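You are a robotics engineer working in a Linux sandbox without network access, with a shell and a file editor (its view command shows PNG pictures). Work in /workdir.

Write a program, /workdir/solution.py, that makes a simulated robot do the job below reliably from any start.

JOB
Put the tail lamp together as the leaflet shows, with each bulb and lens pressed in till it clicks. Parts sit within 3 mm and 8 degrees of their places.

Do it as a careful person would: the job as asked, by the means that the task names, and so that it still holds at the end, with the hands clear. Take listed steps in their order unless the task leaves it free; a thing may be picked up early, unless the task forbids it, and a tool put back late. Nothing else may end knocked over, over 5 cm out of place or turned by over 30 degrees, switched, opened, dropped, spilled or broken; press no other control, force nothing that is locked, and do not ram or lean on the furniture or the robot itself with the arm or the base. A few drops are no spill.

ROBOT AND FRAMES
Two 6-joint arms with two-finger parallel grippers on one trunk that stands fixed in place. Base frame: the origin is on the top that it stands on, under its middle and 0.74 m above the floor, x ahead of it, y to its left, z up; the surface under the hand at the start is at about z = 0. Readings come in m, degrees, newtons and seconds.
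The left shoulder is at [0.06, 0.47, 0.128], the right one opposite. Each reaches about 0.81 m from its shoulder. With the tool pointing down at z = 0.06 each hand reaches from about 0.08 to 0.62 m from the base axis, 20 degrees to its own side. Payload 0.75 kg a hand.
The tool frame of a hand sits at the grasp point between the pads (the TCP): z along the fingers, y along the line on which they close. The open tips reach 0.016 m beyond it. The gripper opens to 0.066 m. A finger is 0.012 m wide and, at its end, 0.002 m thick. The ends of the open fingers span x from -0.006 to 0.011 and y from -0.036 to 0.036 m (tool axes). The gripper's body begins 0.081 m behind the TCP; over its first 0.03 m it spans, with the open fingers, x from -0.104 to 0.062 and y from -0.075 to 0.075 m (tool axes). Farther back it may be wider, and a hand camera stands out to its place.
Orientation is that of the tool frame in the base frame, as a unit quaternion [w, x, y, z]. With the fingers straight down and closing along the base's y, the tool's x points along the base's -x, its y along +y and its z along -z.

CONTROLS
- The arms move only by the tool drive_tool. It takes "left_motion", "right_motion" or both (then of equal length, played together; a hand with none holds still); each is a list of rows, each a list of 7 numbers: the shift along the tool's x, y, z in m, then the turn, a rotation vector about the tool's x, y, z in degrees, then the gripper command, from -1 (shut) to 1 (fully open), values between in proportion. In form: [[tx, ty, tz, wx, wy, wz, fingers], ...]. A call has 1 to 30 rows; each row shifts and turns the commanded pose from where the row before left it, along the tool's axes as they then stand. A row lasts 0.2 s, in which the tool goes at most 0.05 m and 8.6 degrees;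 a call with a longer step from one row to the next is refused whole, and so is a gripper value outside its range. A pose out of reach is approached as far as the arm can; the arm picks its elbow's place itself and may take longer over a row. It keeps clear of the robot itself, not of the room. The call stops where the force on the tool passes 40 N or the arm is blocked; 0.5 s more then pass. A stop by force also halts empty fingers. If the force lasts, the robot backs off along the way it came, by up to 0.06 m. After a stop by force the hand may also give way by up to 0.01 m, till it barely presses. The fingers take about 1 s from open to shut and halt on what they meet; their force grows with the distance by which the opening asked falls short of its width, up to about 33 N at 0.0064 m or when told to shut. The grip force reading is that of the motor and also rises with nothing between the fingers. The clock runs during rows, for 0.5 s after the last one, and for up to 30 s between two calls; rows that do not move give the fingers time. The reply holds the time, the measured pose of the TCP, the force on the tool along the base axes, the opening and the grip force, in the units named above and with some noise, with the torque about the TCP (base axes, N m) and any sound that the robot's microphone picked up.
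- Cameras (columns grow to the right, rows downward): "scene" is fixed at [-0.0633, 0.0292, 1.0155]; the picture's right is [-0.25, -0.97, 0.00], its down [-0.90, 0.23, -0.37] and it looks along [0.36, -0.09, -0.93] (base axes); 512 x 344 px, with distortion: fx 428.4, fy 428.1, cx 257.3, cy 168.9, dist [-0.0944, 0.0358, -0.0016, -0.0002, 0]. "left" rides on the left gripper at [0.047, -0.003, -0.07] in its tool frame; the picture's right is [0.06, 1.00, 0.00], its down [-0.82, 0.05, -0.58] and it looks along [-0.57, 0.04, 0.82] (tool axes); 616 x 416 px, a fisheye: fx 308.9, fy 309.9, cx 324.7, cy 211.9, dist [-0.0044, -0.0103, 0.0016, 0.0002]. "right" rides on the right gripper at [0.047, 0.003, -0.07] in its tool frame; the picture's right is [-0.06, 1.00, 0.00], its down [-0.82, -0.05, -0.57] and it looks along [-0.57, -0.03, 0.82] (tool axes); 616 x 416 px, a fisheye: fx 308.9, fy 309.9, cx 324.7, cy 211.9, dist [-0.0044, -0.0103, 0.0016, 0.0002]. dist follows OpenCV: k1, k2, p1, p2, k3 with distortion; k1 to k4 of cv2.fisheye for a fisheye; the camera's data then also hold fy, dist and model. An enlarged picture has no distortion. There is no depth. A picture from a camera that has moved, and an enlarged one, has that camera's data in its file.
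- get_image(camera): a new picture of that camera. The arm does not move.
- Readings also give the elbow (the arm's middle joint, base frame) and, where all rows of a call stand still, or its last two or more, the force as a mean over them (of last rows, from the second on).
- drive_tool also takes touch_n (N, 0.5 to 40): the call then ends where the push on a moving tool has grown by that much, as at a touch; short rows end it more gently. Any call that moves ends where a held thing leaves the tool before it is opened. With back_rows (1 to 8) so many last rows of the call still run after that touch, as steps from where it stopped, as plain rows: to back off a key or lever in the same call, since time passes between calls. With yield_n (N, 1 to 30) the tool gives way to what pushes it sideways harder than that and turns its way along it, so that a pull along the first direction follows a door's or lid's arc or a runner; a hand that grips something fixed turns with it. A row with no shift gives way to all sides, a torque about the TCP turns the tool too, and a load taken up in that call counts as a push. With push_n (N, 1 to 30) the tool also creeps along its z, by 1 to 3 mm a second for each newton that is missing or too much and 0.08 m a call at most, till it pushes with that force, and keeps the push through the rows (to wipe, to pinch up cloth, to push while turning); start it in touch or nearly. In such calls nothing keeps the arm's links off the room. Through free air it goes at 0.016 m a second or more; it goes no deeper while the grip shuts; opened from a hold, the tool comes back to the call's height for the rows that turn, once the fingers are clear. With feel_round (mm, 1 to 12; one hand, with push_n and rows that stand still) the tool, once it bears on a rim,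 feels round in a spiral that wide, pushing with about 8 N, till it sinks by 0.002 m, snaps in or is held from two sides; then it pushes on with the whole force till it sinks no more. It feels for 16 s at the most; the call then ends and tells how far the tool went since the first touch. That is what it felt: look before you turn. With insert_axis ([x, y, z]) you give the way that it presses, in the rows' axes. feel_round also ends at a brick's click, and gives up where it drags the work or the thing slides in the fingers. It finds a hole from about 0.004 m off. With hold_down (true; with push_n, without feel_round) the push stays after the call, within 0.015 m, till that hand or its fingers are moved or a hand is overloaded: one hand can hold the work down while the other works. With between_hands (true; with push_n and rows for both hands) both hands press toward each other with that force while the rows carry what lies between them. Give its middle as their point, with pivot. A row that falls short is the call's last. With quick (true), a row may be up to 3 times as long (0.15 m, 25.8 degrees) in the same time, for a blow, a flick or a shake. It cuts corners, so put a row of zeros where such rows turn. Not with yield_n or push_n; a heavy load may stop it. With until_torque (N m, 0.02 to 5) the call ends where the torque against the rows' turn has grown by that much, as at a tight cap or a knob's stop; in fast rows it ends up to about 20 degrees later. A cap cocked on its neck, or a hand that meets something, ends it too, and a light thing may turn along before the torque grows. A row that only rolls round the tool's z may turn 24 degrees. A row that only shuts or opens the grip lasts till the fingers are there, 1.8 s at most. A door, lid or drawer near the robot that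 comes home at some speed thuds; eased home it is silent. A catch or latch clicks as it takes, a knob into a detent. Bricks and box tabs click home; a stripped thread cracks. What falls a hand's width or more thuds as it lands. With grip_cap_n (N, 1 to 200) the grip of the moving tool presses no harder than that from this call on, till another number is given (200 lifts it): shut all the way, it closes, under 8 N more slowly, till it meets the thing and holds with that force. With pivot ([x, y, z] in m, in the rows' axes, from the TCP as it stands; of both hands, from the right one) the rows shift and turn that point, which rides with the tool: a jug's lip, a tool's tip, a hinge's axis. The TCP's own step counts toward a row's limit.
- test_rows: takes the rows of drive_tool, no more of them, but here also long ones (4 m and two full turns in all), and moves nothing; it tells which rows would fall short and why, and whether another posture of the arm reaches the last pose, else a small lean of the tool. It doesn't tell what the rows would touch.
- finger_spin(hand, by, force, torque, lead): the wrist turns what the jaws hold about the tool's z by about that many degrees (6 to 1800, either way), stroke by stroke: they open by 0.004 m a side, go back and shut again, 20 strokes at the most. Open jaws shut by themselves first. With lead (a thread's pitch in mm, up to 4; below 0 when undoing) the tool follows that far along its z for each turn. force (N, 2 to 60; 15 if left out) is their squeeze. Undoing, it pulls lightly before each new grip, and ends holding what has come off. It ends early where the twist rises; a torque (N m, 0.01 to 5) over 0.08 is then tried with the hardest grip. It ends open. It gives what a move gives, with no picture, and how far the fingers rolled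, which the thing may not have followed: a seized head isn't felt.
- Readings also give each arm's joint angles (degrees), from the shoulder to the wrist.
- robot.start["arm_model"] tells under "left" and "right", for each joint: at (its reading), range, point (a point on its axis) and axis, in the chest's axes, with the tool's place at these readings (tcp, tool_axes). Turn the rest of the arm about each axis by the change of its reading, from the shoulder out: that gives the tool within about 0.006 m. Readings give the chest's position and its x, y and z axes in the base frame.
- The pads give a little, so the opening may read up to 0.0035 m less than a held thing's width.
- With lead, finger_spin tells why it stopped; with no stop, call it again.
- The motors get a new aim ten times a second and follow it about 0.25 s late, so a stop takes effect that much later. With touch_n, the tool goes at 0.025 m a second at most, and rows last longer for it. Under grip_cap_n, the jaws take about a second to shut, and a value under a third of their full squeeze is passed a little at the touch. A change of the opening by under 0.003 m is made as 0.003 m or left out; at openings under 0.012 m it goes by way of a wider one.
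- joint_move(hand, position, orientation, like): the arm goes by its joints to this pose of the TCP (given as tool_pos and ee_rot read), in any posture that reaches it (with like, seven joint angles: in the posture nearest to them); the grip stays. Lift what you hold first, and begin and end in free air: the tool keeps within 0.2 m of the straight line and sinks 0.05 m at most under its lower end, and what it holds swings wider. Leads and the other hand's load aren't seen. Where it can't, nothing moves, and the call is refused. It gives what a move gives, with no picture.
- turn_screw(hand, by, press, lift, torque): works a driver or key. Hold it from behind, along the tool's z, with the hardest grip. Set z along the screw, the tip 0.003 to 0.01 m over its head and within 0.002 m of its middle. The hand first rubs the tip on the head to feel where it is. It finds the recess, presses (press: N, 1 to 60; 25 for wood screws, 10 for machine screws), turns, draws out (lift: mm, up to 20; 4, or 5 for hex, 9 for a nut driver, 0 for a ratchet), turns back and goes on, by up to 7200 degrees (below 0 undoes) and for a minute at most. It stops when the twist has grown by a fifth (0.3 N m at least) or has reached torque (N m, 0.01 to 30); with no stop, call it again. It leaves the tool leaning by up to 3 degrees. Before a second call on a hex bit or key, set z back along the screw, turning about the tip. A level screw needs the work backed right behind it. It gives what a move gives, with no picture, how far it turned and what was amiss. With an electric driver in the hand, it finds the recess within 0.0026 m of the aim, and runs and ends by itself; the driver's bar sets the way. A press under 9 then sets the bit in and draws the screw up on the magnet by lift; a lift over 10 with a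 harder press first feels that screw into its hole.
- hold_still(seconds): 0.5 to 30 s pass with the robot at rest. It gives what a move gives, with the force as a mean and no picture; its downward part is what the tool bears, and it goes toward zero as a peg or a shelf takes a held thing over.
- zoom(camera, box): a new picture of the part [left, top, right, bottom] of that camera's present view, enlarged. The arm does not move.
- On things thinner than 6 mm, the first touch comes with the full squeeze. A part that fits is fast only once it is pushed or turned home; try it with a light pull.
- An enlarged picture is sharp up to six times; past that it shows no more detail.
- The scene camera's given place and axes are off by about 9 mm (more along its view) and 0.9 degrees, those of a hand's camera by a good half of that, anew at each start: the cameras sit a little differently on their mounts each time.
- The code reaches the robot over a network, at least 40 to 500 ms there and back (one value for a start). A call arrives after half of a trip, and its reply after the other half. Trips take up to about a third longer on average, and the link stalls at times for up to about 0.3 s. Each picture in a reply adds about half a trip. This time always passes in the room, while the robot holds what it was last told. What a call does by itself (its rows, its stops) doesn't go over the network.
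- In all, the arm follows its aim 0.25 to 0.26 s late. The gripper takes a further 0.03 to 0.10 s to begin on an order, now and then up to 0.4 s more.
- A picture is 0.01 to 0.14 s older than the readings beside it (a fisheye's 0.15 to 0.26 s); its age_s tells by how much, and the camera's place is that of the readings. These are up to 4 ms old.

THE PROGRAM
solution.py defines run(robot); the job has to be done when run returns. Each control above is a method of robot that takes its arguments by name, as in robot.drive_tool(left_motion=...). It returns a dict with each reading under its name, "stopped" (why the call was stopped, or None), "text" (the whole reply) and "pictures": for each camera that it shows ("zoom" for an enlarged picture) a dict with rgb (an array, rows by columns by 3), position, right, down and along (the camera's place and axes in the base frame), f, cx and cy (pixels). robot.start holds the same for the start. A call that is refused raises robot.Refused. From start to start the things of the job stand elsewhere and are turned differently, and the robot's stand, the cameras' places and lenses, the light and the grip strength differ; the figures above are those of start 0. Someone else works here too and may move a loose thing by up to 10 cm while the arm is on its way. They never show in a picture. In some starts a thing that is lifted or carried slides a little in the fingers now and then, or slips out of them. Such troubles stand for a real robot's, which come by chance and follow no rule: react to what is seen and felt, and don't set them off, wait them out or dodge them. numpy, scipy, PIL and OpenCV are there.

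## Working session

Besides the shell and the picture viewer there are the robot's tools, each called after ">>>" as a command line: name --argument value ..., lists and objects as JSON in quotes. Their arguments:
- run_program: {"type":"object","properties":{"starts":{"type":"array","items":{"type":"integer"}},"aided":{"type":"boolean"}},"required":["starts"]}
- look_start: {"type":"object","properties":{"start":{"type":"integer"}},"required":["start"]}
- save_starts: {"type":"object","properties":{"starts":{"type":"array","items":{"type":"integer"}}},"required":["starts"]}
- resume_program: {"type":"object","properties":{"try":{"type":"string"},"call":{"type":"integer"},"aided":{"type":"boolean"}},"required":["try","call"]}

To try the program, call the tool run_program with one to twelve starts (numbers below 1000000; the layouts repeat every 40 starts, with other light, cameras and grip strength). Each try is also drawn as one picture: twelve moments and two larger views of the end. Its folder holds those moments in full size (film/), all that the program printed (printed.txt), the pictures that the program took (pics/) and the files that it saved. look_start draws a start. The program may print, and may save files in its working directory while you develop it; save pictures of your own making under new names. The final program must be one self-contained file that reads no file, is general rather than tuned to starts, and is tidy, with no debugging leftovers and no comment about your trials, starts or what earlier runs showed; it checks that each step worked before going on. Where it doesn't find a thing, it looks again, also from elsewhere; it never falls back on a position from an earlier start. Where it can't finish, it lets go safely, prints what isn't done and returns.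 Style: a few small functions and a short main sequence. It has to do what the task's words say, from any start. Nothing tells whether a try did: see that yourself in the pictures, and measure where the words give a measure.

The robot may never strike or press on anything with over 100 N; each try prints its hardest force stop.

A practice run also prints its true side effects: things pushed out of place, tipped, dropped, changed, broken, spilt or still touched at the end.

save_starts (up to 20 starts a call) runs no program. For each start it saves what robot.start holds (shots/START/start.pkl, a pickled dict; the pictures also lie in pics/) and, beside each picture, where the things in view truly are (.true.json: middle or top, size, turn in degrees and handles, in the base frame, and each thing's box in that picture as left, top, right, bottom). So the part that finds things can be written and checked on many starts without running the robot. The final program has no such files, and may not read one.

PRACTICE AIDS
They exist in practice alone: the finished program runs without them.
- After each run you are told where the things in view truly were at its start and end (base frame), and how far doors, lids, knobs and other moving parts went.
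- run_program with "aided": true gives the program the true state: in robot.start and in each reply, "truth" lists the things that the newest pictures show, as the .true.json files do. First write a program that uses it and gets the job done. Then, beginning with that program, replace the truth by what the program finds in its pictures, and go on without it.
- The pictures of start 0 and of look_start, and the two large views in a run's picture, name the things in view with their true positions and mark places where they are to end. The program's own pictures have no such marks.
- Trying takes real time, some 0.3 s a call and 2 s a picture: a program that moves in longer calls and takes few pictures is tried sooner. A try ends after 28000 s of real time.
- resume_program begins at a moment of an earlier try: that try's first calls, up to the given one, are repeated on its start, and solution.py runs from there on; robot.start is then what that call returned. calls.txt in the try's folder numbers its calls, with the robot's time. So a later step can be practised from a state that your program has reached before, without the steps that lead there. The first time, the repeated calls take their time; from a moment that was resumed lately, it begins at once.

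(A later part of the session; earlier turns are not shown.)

```bash
cd /workdir && wc -l src/* && cat build.sh && cat src/a_geom.py src/b_vision.py
```

```text
   73 src/a_geom.py
  239 src/b_vision.py
  110 src/c_shapes.py
  186 src/d_arm.py
  128 src/e_bench.py
  246 src/f_find.py
  133 src/g_plan.py
  269 src/h_work.py
   42 src/z_log.py
 1426 total
cd /workdir; cat src/[a-y]_*.py src/z_log.py $1 > solution.py; python3 -c "import ast;ast.parse(open('solution.py').read())"; python3 -m pyflakes solution.py 2>/dev/null | head
"""Puts the tail lamp together: reflector, stop bulb, amber bulbs, stop lens, indicator lenses.

Lengths are in mm, angles in degrees, and poses are 4 x 4 matrices in the base frame.
"""
from collections import namedtuple
from contextlib import suppress
from functools import cache
from itertools import product

import cv2
import numpy as np
from numpy.lib.stride_tricks import sliding_window_view
from numpy.linalg import inv, norm
from scipy.ndimage import gaussian_filter1d
from scipy.optimize import least_squares
from scipy.spatial import ConvexHull
from scipy.spatial.transform import Rotation


# ---------------------------------------------------------------- geometry

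def frame(rot=np.eye(3), pos=(0, 0, 0)):
    pose = np.eye(4)
    pose[:3, :3], pose[:3, 3] = rot, pos
    return pose


def shift(x=0, y=0, z=0):
    pose = np.zeros((*np.broadcast(x, y, z).shape, 4, 4)) + np.eye(4)
    pose[..., 0, 3], pose[..., 1, 3], pose[..., 2, 3] = x, y, z
    return pose


def turn(axis, angle):
    i, j = {'x': (1, 2), 'y': (2, 0), 'z': (0, 1)}[axis]
    pose = np.zeros((*np.shape(angle), 4, 4)) + np.eye(4)
    pose[..., i, i] = pose[..., j, j] = np.cos(np.radians(angle))
    pose[..., j, i] = np.sin(np.radians(angle))
    pose[..., i, j] = -pose[..., j, i]
    return pose


def twist(v):
    """The pose given by a shift and a rotation vector."""
    return frame(Rotation.from_rotvec(v[3:], degrees=True).as_matrix(), v[:3])


def untwist(pose):
    return np.r_[pose[:3, 3], Rotation.from_matrix(pose[:3, :3]).as_rotvec(degrees=True)]


def apply(pose, points):
    return np.asarray(points) @ pose[:3, :3].T + pose[:3, 3]


def grid(x, y, z):
    """The points with these coordinates; two of them are ranges."""
    return np.stack(np.meshgrid(x, y, z, indexing='ij'), -1).squeeze()


def unit(v):
    return v / (norm(v, axis=-1, keepdims=True) + 1e-12)


def heading(v):
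    return np.degrees(np.arctan2(v[1], v[0]))


def angle(a, b):
    return np.degrees(np.arccos(np.clip(unit(np.array(a)) @ unit(np.array(b)), -1, 1)))


DOWN = turn('y', 180)


# ---------------------------------------------------------------- matching shapes to pictures

# Brightness and warmth (red less blue) of the materials that always look the same.
LOOKS = {'table': (0, 0), 'wood': (0, 1), 'wall': (-1, -0.2), 'floor': (0.5, 0), 'finger': (-2, 0), 'paper': (2, 0),
         'amber': (0, 3), 'red': (0, 3), 'glass': (1, -0.3)}


class Shape:
    """A union of convex solids, each given as a material and its corners, with points along their edges.

    Solids whose material is 'hollow' are cut out of the others instead, from the outside in.
    """

    def __init__(self, solids, spacing=3):
        self.materials = np.array([material for material, _ in solids])
        self.corners = np.vstack([corners for _, corners in solids]).astype(float)
        self.planes, ends, shares, first = [], [], [], 0
        for _, corners in solids:
            hull = ConvexHull(corners)
            self.planes.append(np.unique(hull.equations.round(5), axis=0))
            for face, side in np.argwhere(hull.neighbors > np.arange(hull.nsimplex)[:, None]):
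                if hull.equations[face, :3] @ hull.equations[hull.neighbors[face, side], :3] < 0.999:
                    a, b = np.delete(hull.simplices[face], side) + first
                    count = max(1, round(norm(self.corners[a] - self.corners[b]) / spacing))
                    ends += [(a, b)] * count
                    shares += list((np.arange(count) + 0.5) / count)
            first += len(corners)
        self.ends, self.shares = np.array(ends), np.array(shares)[:, None]
        start, end = self.corners[self.ends.T]
        self.points, self.tangents = start + (end - start) * self.shares, unit(end - start)
        self.middle = (self.corners.min(0) + self.corners.max(0)) / 2
        self.radius = norm(self.corners - self.middle, axis=1).max()

    def distance(self, points):
        """About how far each point is from the shape, whose hollows count as open at the top."""
        solid, hollow = np.inf, -np.inf
        for planes, material in zip(self.planes, self.materials):
            gaps = planes[:, :3] @ points.T + planes[:, 3:]
            if material == 'hollow':
                hollow = np.maximum(hollow, -gaps[planes[:, 2] < 0.99].max(0))
            else:
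                solid = np.minimum(solid, gaps.max(0))
        return np.maximum(solid, hollow)


def cast(bodies, eye, rays):
    """The distance and the material that each ray meets first; bodies are pairs of a shape and a pose."""
    depth, material = np.full(len(rays), np.inf), np.full(len(rays), 'table', 'U12')
    for shape, pose in bodies:
        origin, local = apply(inv(pose), eye), (rays @ pose[:3, :3]).T
        spans = []
        for planes, name in zip(shape.planes, shape.materials):
            slope = planes[:, :3] @ local + 1e-12
            reach = -(planes @ np.r_[origin, 1])[:, None] / slope
            spans.append((np.where(slope < 0, reach, -np.inf).max(0), np.where(slope < 0, np.inf, reach).min(0), name))
        hollows = [span for span in spans if span[2] == 'hollow']
        for near, far, name in spans[:len(spans) - len(hollows)]:
            wall = near
            for enter, leave, _ in hollows:
                wall = np.where((enter < wall) & (wall < leave), leave, wall)
            hit = (wall < far) & (far > 0) & (wall < depth)
            depth[hit], material[hit] = wall[hit], np.where(wall > near, 'hollow', name)[hit]
    return depth, material


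def given_pose(picture):
    u, _, vt = np.linalg.svd(np.array([picture['right'], picture['down'], picture['along']]).T)
    return frame(u @ vt, np.array(picture['position']) * 1000)


class View:
    """A picture, the pose of its camera, and the bodies of the arms as they stood."""

    def __init__(self, picture, pose, arms=()):
        self.pose, self.arms, self.rgb = pose, arms, np.asarray(picture['rgb'], np.float32)
        self.focal = np.array([picture['f'], picture.get('fy', picture['f'])])
        self.centre = np.array([picture['cx'], picture['cy']]) - 0.5
        self.fisheye, self.dist = picture.get('model') == 'fisheye', picture.get('dist', np.zeros(5))
        self.size = np.array(self.rgb.shape[1::-1])

    @property
    def eye(self):
        return self.pose[:3, 3]

    def project(self, points):
        local = apply(inv(self.pose), points)
        flat, depth = local[..., :2], local[..., 2:]
        if self.fisheye:
            angle = np.arctan2(norm(flat, axis=-1, keepdims=True), depth)
            flat = unit(flat) * angle * np.polyval([*self.dist[::-1], 1], angle ** 2)
        else:
            k1, k2, p1, p2, k3 = self.dist
            flat = flat / np.maximum(depth, 0.01)
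            square = np.minimum((flat ** 2).sum(-1, keepdims=True), 2)
            flat = flat * (np.polyval([k3, k2, k1, 1], square) + 2 * flat @ [[p2], [p1]]) + square * [p2, p1]
        return flat * self.focal + self.centre

    def shows(self, points):
        pixels = self.project(points)
        return ((pixels > 3) & (pixels < self.size - 4)).all(-1) & (unit(points - self.eye) @ self.pose[:3, 2] > 0.5)

    def scale(self, point):
        """Pixels to the mm at a point, or at each of several."""
        return norm(self.project(point + self.pose[:3, 0]) - self.project(point), axis=-1)

    def tones(self, pixels, blur):
        """Brightness, warmth and a level to measure contrast by, at these pixels."""
        rgb = cv2.GaussianBlur(128 * (self.rgb / 128) ** 1.5, (0, 0), blur)
        rgb = cv2.remap(rgb, pixels.astype(np.float32), None, cv2.INTER_CUBIC, borderMode=cv2.BORDER_REPLICATE)
        grey = rgb.mean(-1)
        return np.stack([grey, 2 * (rgb[..., 0] - rgb[..., 2])], -1), grey + 25


def outline(view, shape, pose, others=()):
    """The edge points that show between two materials: indices, sideways directions and the change of look."""
    points = apply(pose, shape.points)
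    index = np.flatnonzero(view.shows(points))
    sight = points[index] - view.eye
    depth = norm(sight, axis=1)
    side = unit(np.cross(sight, shape.tangents[index] @ pose[:3, :3].T))
    (near_a, a), (near_b, b) = (cast([(shape, pose), *others], view.eye, unit(sight + side * s)) for s in (0.1, -0.1))
    keep = (a != b) & (np.minimum(near_a, near_b) > depth - 1.5)
    look_a, look_b = (np.array([LOOKS.get(m, (np.nan, np.nan)) for m in names[keep]]).reshape(-1, 2) for names in (a, b))
    return index[keep], side[keep], np.nan_to_num(unit(look_a - look_b))


def shares(normals, sizes=1):
    """Weights that add up to 1 and make the edges of each direction count alike."""
    normals = unit(normals) * np.sqrt(sizes)
    return (normals @ inv(normals.T @ normals + np.eye(2)) * normals).sum(1) / 2


Match = namedtuple('Match', 'index pixels normal offset weight size')
Fit = namedtuple('Fit', 'pose quality')


def match(view, shape, pose, others, reach):
    """The three strongest edges of the picture within reach of each outline point.

    Normals are scaled to give mm, and size is how much of the outline's length in the picture a point stands for.
    """
    index, side, change = outline(view, shape, pose, [*view.arms, *others])
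    if not len(index):
        return Match(index, side[:, :2], side[:, :2], side, side, side[:, :1])
    points = apply(pose, shape.points[index])
    pixels = view.project(points)
    tangent = view.project(points + shape.tangents[index] @ pose[:3, :3].T * 0.1) - pixels
    size, normal = norm(tangent, axis=1, keepdims=True), unit(tangent)[:, ::-1] * (1, -1)
    scale = np.average(view.scale(points), weights=size[:, 0])
    normal *= np.sign(((view.project(points + side) - pixels) * normal).sum(1))[:, None]
    step = max(2, reach * scale) / 12
    steps, blur = np.arange(-14, 15) * step, max(0.7, 1.5 * step)
    tones, level = view.tones(pixels[:, None] + normal[:, None] * steps[:, None], blur)
    slope = np.gradient(tones, steps, axis=1) / level.mean(1)[:, None, None] * np.hypot(blur, 1) * 2.5
    edge = np.where(change.any(1)[:, None], (slope * change[:, None]).sum(2), norm(slope, axis=2))
    before, here, after = edge[:, :-2], edge[:, 1:-1], edge[:, 2:]
    peaks = np.where((here >= before) & (here > after) & (here > 0.03), here, 0)
    offset = steps[1:-1] + step * np.clip(0.5 * (before - after) / np.minimum(before - 2 * here + after, -1e-9), -1, 1)
    best = np.arange(len(index))[:, None], np.argsort(-peaks)[:, :3]
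    return Match(index, pixels, normal / scale, offset[best] / scale, np.minimum(peaks[best] / 0.15, 1), size / size.mean())


def fit(views, shape, pose, slack, others=(), reaches=(4, 2.5, 1.5, 0.7), axes=None, play=0.7):
    """Moves a shape till its outline lies on the pictures' edges; quality is the share of the outline that does.

    Slack is how far it may be expected to shift along and turn about the given axes, and play how far the other
    cameras may be off against the first. At each reach, the best of many nearby trials is kept.
    """
    axes = shift(*apply(pose, shape.middle)) if axes is None else axes

    def poses(v):
        moved = axes @ twist(v[:6] * slack) @ inv(axes) @ pose
        return [moved] + [shift(*view.pose[:3, :2] @ off * play) @ moved for view, off in zip(views[1:], v[6:].reshape(-1, 2))]

    def outline_shift(v):
        return np.concatenate([((view.project(apply(seen, shape.points[m.index])) - m.pixels) * m.normal).sum(1)
                               for view, seen, m in zip(views, poses(v), matches)])

    v, random = np.zeros(4 + 2 * len(views)), np.random.default_rng(0)
    for reach in reaches:
        matches = [match(view, shape, seen, others, reach) for view, seen in zip(views, poses(v))]
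        offset, weight = np.vstack([m.offset for m in matches]), np.vstack([m.weight for m in matches])
        if len(weight) < 12:
            return Fit(pose, 0)
        trust = np.vstack([m.weight * m.size * min(1, 60 / (1 + len(m.index))) for m in matches]) / (0.4 * reach) ** 2
        share = np.concatenate([shares(m.normal, m.size) for m in matches]) / len(views)
        prior = np.eye(len(v))
        slope = np.array([outline_shift(v + e) for e in prior * 1e-5]) * 1e5
        trials = random.multivariate_normal(0 * v, inv(slope * share @ slope.T / (0.25 * reach) ** 2 + prior), round(10 * reach ** 2))
        trials[0] = 0
        for width in np.array([0.3, 0.25, 0.2, 0.15, 0.15]) * max(reach, 1.5):
            error = (trials @ slope)[..., None] - offset
            pull = trust / (1 + (error / width) ** 2) ** 2
            trials -= np.linalg.solve(slope * pull.sum(2)[:, None] @ slope.T + prior,
                                      ((pull * error).sum(2) @ slope.T + v + trials)[..., None])[..., 0]
        agreement = (weight / (1 + (((trials @ slope)[..., None] - offset) / width) ** 4)).max(2) @ share
        best = np.argmax(agreement - 0.01 * ((v + trials) ** 2).sum(1))
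        v = v + trials[best]
    return Fit(poses(v)[0], float(agreement[best]))


def search(view, shape, poses, span, cell):
    """Slides each of the poses over the table by up to span; gives the best places as Fits, the best first."""
    middle = apply(poses[0], shape.middle)
    inner, outer = round(span / cell), round(2 * shape.radius / cell)
    axis = np.arange(-inner - outer, inner + outer + 1) * cell
    ground = middle + np.stack(np.broadcast_arrays(axis[:, None], axis, 0), -1)
    tones, level = view.tones(view.project(ground), max(0.7, 0.8 * cell * view.scale(middle)))
    free = np.isinf(cast(view.arms, view.eye, unit(ground - view.eye).reshape(-1, 3))[0]).reshape(level.shape)
    shown = cv2.erode(np.float32(free & view.shows(ground)), np.ones((5, 5)))
    slope = np.stack(np.gradient(tones, axis=(0, 1)), -1) * (3 * shown / level)[..., None, None]

    @cache
    def response(angle, *change):
        across, along = (slope @ turn('z', angle)[:2, k].astype('f') for k in (0, 1))
        edge = across @ np.float32(change) if any(change) else norm(across, axis=2)
        return np.clip((edge - 0.7 * norm(along, axis=2)) / 0.25, -0.4, 1)

    def flattened(points):
        return (view.eye + (points - view.eye) * (middle[2] - view.eye[2]) / (points - view.eye)[:, 2:] - middle)[:, :2]

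    scores = np.zeros((len(poses), 2 * inner + 1, 2 * inner + 1), 'f')
    for score, pose in zip(scores, poses):
        index, side, change = outline(view, shape, pose)
        points = apply(pose, shape.points[index])
        spots = flattened(points)
        normal = (flattened(points + shape.tangents[index] @ pose[:3, :3].T) - spots)[:, ::-1] * (1, -1)
        normal *= np.sign(((flattened(points + side) - spots) * normal).sum(1))[:, None]
        picks = np.searchsorted(np.cumsum(shares(normal)), (np.arange(100) + 0.5) / 100)
        for k, count in zip(*np.unique(picks[picks < len(index)], return_counts=True)):
            i, j = np.clip(np.round(spots[k] / cell).astype(int) + outer, 0, 2 * outer)
            window = response(round(heading(normal[k]) / 15) * 15, *change[k].round(1))
            score += window[i:i + len(score), j:j + len(score)] * (count / 100)
    top = 0.99 * scores.max(0) + 0.01 * cv2.GaussianBlur(scores.max(0), (0, 0), 2)
    peaks = np.argwhere((top == cv2.dilate(top, np.ones((int(shape.radius / cell / 2) * 2 + 1,) * 2))) & (top > 0.1))
    found = [Fit(shift(*(p - inner) * cell) @ poses[scores[:, p[0], p[1]].argmax()], top[p[0], p[1]]) for p in peaks]
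    return sorted(found, key=lambda f: -f.quality)[:8] or [Fit(poses[0], 0)]
```

```bash
cd /workdir && cat src/c_shapes.py src/d_arm.py
```

```text
# ---------------------------------------------------------------- the things

def ring(half_x, half_y, z, cut=0, x=0, y=0):
    """The corners of a level rectangle, cut off by so much."""
    return [(x + i * a, y + j * b, z) for i in (-1, 1) for j in (-1, 1) for a, b in ((half_x - cut, half_y), (half_x, half_y - cut))]


def block(half_x, half_y, low, high, cut=0, x=0, y=0):
    return ring(half_x, half_y, low, cut, x, y) + ring(half_x, half_y, high, cut, x, y)


def housing_shape():
    solids = [('wood', block(49.9, 140, 0.8, 10)), ('wall', block(32, 119.1, 15.6, 19.3)), ('floor', block(26, 113.1, 19, 20.85))]
    for s in (-1, 1):
        section = (30.9, 19), (30.9, 32.4), (28, 32.4), (26, 26.4), (26, 19)
        solids.append(('wall', [(s * x, y, z) for x, z in section for y in (-118, 118)]))
        for section in (((118, 19), (118, 32.4), (115.1, 32.4), (113.1, 26.4), (113.1, 19)),
                        ((63.05, 19), (63.05, 26.4), (61.05, 32.4), (56.05, 32.4), (54.05, 26.4), (54.05, 19))):
            solids.append(('wall', [(x, s * y, z) for y, z in section for x in (-30, 30)]))
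    for half_x, half_y, y in ((5.5, 11, 0), (5.05, 8.5, SIDE_SOCKET), (5.05, 8.5, -SIDE_SOCKET)):
        solids += [('socket', block(half_x, half_y, 20.85, 31.3, y=y)), ('socket top', block(half_x, half_y, 31.3, 31.4, y=y))]
    return Shape(solids, 4)


def bulb_shape(glass, profile, base, half_thick, half_wide):
    """A bulb that stands on the tip of its wedge; the profile gives the glass's radius by height."""
    around = np.radians(np.arange(0, 360, 20))
    return Shape([(glass, [(r * np.cos(a), r * np.sin(a), z) for z, r in profile for a in around]),
                  (base, ring(half_thick - 0.5, half_wide - 0.7, 0) + block(half_thick, half_wide, 1.6, 12.5))], 1.2)


def lens_shape(colour, half_y, height):
    return Shape([(colour, block(25.7, half_y - 3.3, 0, 8, 4)),
                  (colour, ring(29, half_y, 7, 5.5) + ring(27.7, half_y - 1.3, height - 1.7, 3.4) + ring(26.7, half_y - 2.3, height, 2.9))])


def fingers(gap):
    """Each finger tapers to its tip, and its inner face leans inward."""
    return [('finger', [(x, s * (gap / 2 + y), TIP) for x in (-2.9, 7.1) for y in (0, 1.7)]
             + [(x, s * (gap / 2 + y), -62) for x in (-31.2, 22.3) for y in (8, 37)]) for s in (-1, 1)]


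@cache
def hand_shape(gap):
    """The fingers as they are, and the rest of the hand with some room to spare."""
    body = block(46, 79, -115, -77, x=8), block(39, 30, -139, -84, x=-69), block(22, 24, -115, -80, x=46), block(39, 39, -225, -111)
    return Shape(fingers(gap) + [('arm', corners) for corners in body], 10)


SIDE_SOCKET, TIP, WIDEST = 88.05, 16, 66
HOUSING = housing_shape()
RACK = Shape([('wood', block(27.5, 80, 0, 8))] + [('rack', block(9, half, 8, 21, y=y)) for y, half in ((-50, 11), (0, 14), (50, 11))], 4)
LEAFLET = Shape([('paper', ring(96, 210, 0) + ring(1, 210, 265, x=38))], 10)
REFLECTOR = Shape([('chrome', ring(11, 17, 0) + block(21.6, 48.1, 19.2, 25.9, 5)), ('rim', block(21.6, 48.1, 25.9, 26, 5)),
                   ('hollow', ring(9.5, 15.5, 2) + block(19.5, 46, 21, 26.02, 4)), ('hollow', block(6, 11.8, -0.02, 2.02))], 2.5)
STOP_BULB = bulb_shape('glass', ((12.1, 8.15), (24.1, 13.1), (34, 13), (41, 10.35), (45.8, 3.5)), 'wedge', 2.55, 7.9)
AMBER_BULB = bulb_shape('amber', ((12, 4.75), (19.6, 7.6), (31.1, 7.45), (34.9, 6.05), (37.7, 2.3)), 'amber', 1.35, 4.75)
AMBER_WEDGE = Shape([('face', block(1.35, 4.75, 0, 12)), ('side', block(1.34, 4.76, 0, 12))]
                    + [('wire', block(1.36, 0.25, 0, 12, y=y)) for y in (-2.37, 2.37)])
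STOP_LENS, INDICATOR_LENS = lens_shape('red', 57, 45.7), lens_shape('amber', 28, 39)

FOREARM = Shape([('arm', block(30, 45, -25, 300))], 25)
SHOULDER_TOP = Shape([('arm', block(50, 60, 250, 310, x=30))], 60)
WALL = Shape([('room', block(200, 900, 0, 900, x=200))], 900)
ROOM = Shape([('table', block(900, 900, -200, 0)), ('room', block(900, 200, 0, 900, y=-812)),
              ('arm', block(30, 30, 0, 900, 17)), ('arm', block(50, 50, 0, 60, 29))]
             + [('arm', corners) for y in (-470, 470) for corners in (block(106, 106, 0, 25, 62, 60, y), block(90, 90, 0, 175, 53, 60, y))], 900)


class Part(namedtuple('Part', 'name shape tint period width grip bites squeeze y hover entry release seat')):
    """A part: its colour, after how many degrees of yaw it looks the same, how it is held, and where it goes.

    It is held across its width at the height grip, with the fingertips one of bites beyond. Its foot clears all in
    the housing at the height hover, enters its place at entry, may be let go at release, and is home at seat.
    """

    @property
    def is_bulb(self):
        return 'bulb' in self.name

    @property
    def is_lens(self):
        return 'lens' in self.name

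    def lying(self, tilt):
        """Its pose on the table, tilted so, with its middle over the origin."""
        pose = tilt @ shift(*-self.shape.middle)
        return shift(z=-apply(pose, self.shape.corners)[:, 2].min()) @ pose

    def resting(self, roll=0):
        return self.lying(turn('x', 90 * self.is_bulb) @ turn('z', roll))

    def tumbles(self):
        """The other poses in which a fall may leave it: on any side, on the table or the housing, or aslant over an edge."""
        sides = [] if self.is_bulb else [turn('y', 61)] if self.shape is REFLECTOR else [turn('y', 90), turn('x', 90)]
        flat = [self.lying(side) for side in sides + [DOWN] * bool(sides)]
        aslant = [self.lying(turn(axis, 25) @ self.resting()) for axis in 'xy'[:2 - self.is_bulb]]
        return flat + [shift(z=self.seat)] + [shift(z=26) @ pose for pose in flat or [self.resting()]] + [shift(z=z) @ pose for pose in aslant for z in (4, 24)]


GREY, AMBER, RED = (0, 0), (0.24, 0.23), (0.48, 0)
PARTS = [Part('reflector', REFLECTOR, GREY, 180, 43, 22, (12, 9, 6, 2), 20, 0, 50, 31.4, 25, 20.85),
         Part('stop bulb', STOP_BULB, GREY, 360, 26, 32, (9, 7, 4), 20, 0, 58, 31.4, 25, 20.2),
         Part('left amber bulb', AMBER_BULB, AMBER, 360, 15, 25.5, (5.5, 4.2, 3), 20, SIDE_SOCKET, 52, 31.4, 23.5, 20.2),
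         Part('right amber bulb', AMBER_BULB, AMBER, 360, 15, 25.5, (5.5, 4.2, 3), 20, -SIDE_SOCKET, 52, 31.4, 23.5, 20.2),
         Part('stop lens', STOP_LENS, RED, 180, 57, 25, (8, 4), 30, 0, 80, 47, 27.3, 26.2),
         Part('left indicator lens', INDICATOR_LENS, AMBER, 90, 57, 22, (8, 4), 30, SIDE_SOCKET, 82, 32.4, 27.3, 26.2),
         Part('right indicator lens', INDICATOR_LENS, AMBER, 90, 57, 22, (8, 4), 30, -SIDE_SOCKET, 82, 32.4, 27.3, 26.2)]


# ---------------------------------------------------------------- the arms

LOW, HIGH = np.array([(-40, -70, 25, -165, 10, -171), (76.2, 67, 165, 165, 122, 171)])    # joint range in use
FRICTION = np.array([0.28, 0.66, 0.45, 0.1, 0.1, 0.28])      # how far a moving joint trails its aim
SAG = np.array([0, 2.36, 1.65, 2.5, 2, 0]) / 1000            # how far a joint hangs, by its lever
GIVE = np.array([1.33, 0.216, 0.252, 5.7, 1.55, 5.7]) / 1000   # how far a joint gives way, by its torque
PARK = np.array([5, -15, 90, 0, 90, 0])
SLIDE = 18                                                   # room left under a held part, which may slide in the fingers


class Trouble(Exception):
    """A step did not go as meant."""


def persist(step, bench):
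    """Takes a step, and after a mishap takes it anew, four times at most."""
    for _ in range(3):
        with suppress(Trouble):
            return step(bench)
    return step(bench)


class Link:
    """The robot's controls. Keeps both arms' readings fresh, counts the snaps that are heard, and takes a refusal as Trouble."""

    def __init__(self, robot):
        self.robot, self.start, self.snaps = robot, robot.start, 0
        self.arms = [Arm(self, 'left'), Arm(self, 'right')]

    def call(self, control, **arguments):
        try:
            reply = getattr(self.robot, control)(**arguments)
        except self.robot.Refused as refusal:
            raise Trouble(refusal) from refusal
        self.snaps += reply['text'].count('snap')
        for arm in self.arms if control != 'zoom' else ():
            arm.note(reply)
        return reply


class Arm:
    """One arm. Its true joint angles q are the read ones plus zero, which may depart from usual_zero in one posture.

    To bring the read angles to goal, the motors are given an aim that makes up for sag, for the drag of friction,
    and for the bias that is left over. Mount is the camera's pose on the tool.
    """

    def __init__(self, link, name):
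        self.link, self.name, self.side = link, name, 1 if name == 'left' else -1
        self.zero, self.usual_zero, self.bias = np.zeros((3, 6))
        self.opening, self.load, self.blocked = WIDEST, None, []
        self.note(link.start)
        self.goal, self.aim, self.adrift = self.read, self.read, True
        self.mount = inv(self.tool) @ given_pose(link.start['pictures'][name])

    @property
    def q(self):
        return self.read + self.zero

    @property
    def tool(self):
        return self.fk(self.q)

    def links(self, q):
        upper = shift(60, 470 * self.side, 128) @ turn('z', -self.side * q[0]) @ turn('y', q[1])
        fore = upper @ shift(60, 0, 300) @ turn('y', q[2])
        wrist = fore @ shift(z=300) @ turn('z', -self.side * q[3]) @ turn('y', q[4])
        return upper, fore, wrist, wrist @ turn('z', -self.side * q[5]) @ shift(z=199.7)

    def fk(self, q):
        return self.links(q)[3]

    def ik(self, tool):
        """The joint angles for a tool pose, or for an array of them."""
        x, y, z = np.moveaxis((tool @ (0, 0, -199.7, 1))[..., :3] - (60, 470 * self.side, 128), -1, 0)
        upper = np.hypot(60, 300)
        bend = np.arccos(np.clip((x * x + y * y + z * z - upper ** 2 - 300 ** 2) / (600 * upper), -1, 1))
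        pitch = np.arctan2(np.hypot(x, y), z) - np.arctan2(300 * np.sin(bend), upper + 300 * np.cos(bend))
        swing, pitch, bend, crank = heading((x, y)), np.degrees(pitch), np.degrees(bend), heading((300, 60))
        rest = np.moveaxis(turn('y', -pitch - bend) @ turn('z', -swing) @ tool, (-2, -1), (0, 1))
        roll, tip, spin = heading(rest[:, 2]), heading((rest[2, 2], np.hypot(*rest[:2, 2]))), heading((-rest[2, 0], rest[2, 1]))
        return np.stack([-self.side * swing, pitch - crank, bend + crank, -self.side * roll, tip, -self.side * spin], -1)

    def reaches(self, q, spare=0):
        return ((LOW + spare < q - self.zero) & (q - self.zero < HIGH - spare)).all()

    def dread(self, q):
        """What it costs that joint angles are near those at which the arm was once stopped."""
        return sum(30 * np.exp(-norm((q - self.zero - stop)[..., :5], axis=-1) / 12) for stop in self.blocked)

    def levers(self, q):
        """Each joint's torque (N mm) for a force of 1 N that the tool exerts downward."""
        upper, fore, wrist, tool = self.links(q)
        axes = [(0, 0, 1), upper[:3, 1], fore[:3, 1], -self.side * fore[:3, 2], wrist[:3, 1], -self.side * tool[:3, 2]]
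        return -np.cross(axes, [(tool - link)[:3, 3] for link in (upper, upper, fore, wrist, wrist, wrist)])[:, 2]

    def bodies(self, q, gap=None):
        upper, fore, _, tool = self.links(q)
        return [(hand_shape(round(self.gap if gap is None else gap)), tool), (FOREARM, fore), (SHOULDER_TOP, upper)]

    def note(self, reply):
        w, *xyz = reply[self.name + '_ee_rot']
        self.read = self.ik(frame(Rotation.from_quat([*xyz, w]).as_matrix(), np.array(reply[self.name + '_tool_pos']) * 1000))
        self.gap, self.reply = reply[self.name + '_finger_gap'] * 1000, reply

    def anchor(self):
        """Commands the present pose outright, so that the aim, from which all rows count, is known."""
        self.goal, self.aim = self.read, self.read - SAG * self.levers(self.read)
        pose = self.fk(self.aim)
        *xyz, w = Rotation.from_matrix(pose[:3, :3]).as_quat().tolist()
        self.link.call('joint_move', hand=self.name, position=(pose[:3, 3] / 1000).tolist(), orientation=[w, *xyz],
                       like=np.insert(self.aim, 2, 0).tolist())
        self.adrift = False

    def steps(self, start, end):
        """The rows, in mm, that turn all joints evenly from start to end."""
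        count, pace = 1, 25 if self.load else 45
        while True:
            poses = [self.fk(q) for q in np.linspace(start, end, count + 1)]
            steps = np.array([untwist(inv(a) @ b) for a, b in zip(poses, poses[1:])])
            excess = max(norm(steps[:, :3], axis=1).max() / pace, norm(steps[:, 3:], axis=1).max() / 8.4)
            if excess <= 1:
                return list(steps)
            count = int(count * excess) + 1

    def send(self, aims, **options):
        """Leads the arm's aim through these read joint angles."""
        steps = [step for pair in zip([self.aim, *aims], aims) for step in self.steps(*pair)]
        rows = [[*(step[:3] / 1000).tolist(), *step[3:].tolist(), 2 * self.opening / WIDEST - 1] for step in steps]
        for first in range(0, len(rows), 30):
            self.link.call('drive_tool', **{self.name + '_motion': rows[first:first + 30]}, **options)
            if self.reply['stopped'] or 'out of reach' in self.reply['text']:
                self.give_up(self.reply['stopped'] or 'a pose was out of reach')
        self.aim = aims[-1]

    def follow(self, path, push=0):
        """Moves through these joint angles and comes to rest, pushing down by so many N; then eases off, lest it creep on."""
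        aims, drag = [], 0
        for q in path:
            drag, self.goal = np.clip(drag + (q - self.zero - self.goal) / 0.07, -1, 1), q - self.zero
            aims.append(self.goal + (GIVE * push - SAG) * self.levers(q) + FRICTION * drag + self.bias)
        self.send(list(np.minimum(aims + aims[-1:] * 2 + [aims[-1] - FRICTION * drag], HIGH + (0.2, 2, 2, 2, 2, 2))))
        if not push and not self.adrift and norm((self.tool - self.fk(path[-1]))[:3, 3]) > 18:
            self.give_up('something is in the way')
        log('moved', self.name, push, goal=self.goal, read=self.read, aim=self.aim, drag=drag, bias=self.bias, force=self.reply[self.name + '_force'])

    def glide(self, tool, step=10, push=0):
        """Moves straight to a pose."""
        start = self.fk(self.goal + self.zero)
        way = untwist(inv(start) @ tool)
        count = int(max(norm(way[:3]), 3 * norm(way[3:])) / step) + 1
        self.follow([self.ik(start @ twist(way * k / count)) for k in range(1, count + 1)], push)

    def settle(self, tool, tolerance=0.8, run_up=(0, 0, 8), tries=4):
        """Comes to a pose with a run-up in which every joint moves, and again till the fingertips are within tolerance."""
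        goal = self.ik(tool)
        back = self.ik(shift(*run_up) @ tool) - goal
        wiggle = np.copysign(np.maximum(0.5 - abs(back), 0), back)
        for attempt in range(tries):
            self.bias = self.bias + (0.55 * (goal - self.q) if attempt else 0)
            self.follow([goal + back * k + wiggle * k * k for k in (1, 0.6, 0.3, 0.1, 0)])
            miss = ((self.tool - tool) @ (0, 0, TIP, 1))[:3]
            if norm(miss * (1, 1, 0.35)) < tolerance:
                break
            if norm(miss) > 12:
                self.give_up('something is in the way')

    def lower(self, tool, height):
        """Comes down on a pose from this height, step by step, till it is there or is held up."""
        self.settle(shift(z=height) @ tool, 2)
        error = self.tool[2, 3] - tool[2, 3] - height
        for left in range(height - 4, -1, -4):
            self.glide(shift(z=left - error) @ tool, 2)
            if self.tool[2, 3] - tool[2, 3] > left + 4:
                break

    def give_up(self, why):
        self.goal, self.aim, self.adrift, self.bias = self.read, self.read, True, 0
        self.blocked.append(self.read)
        raise Trouble(why)

    def grip(self, opening, **options):
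        self.opening = min(opening, WIDEST)
        self.send([self.aim], **options)
```

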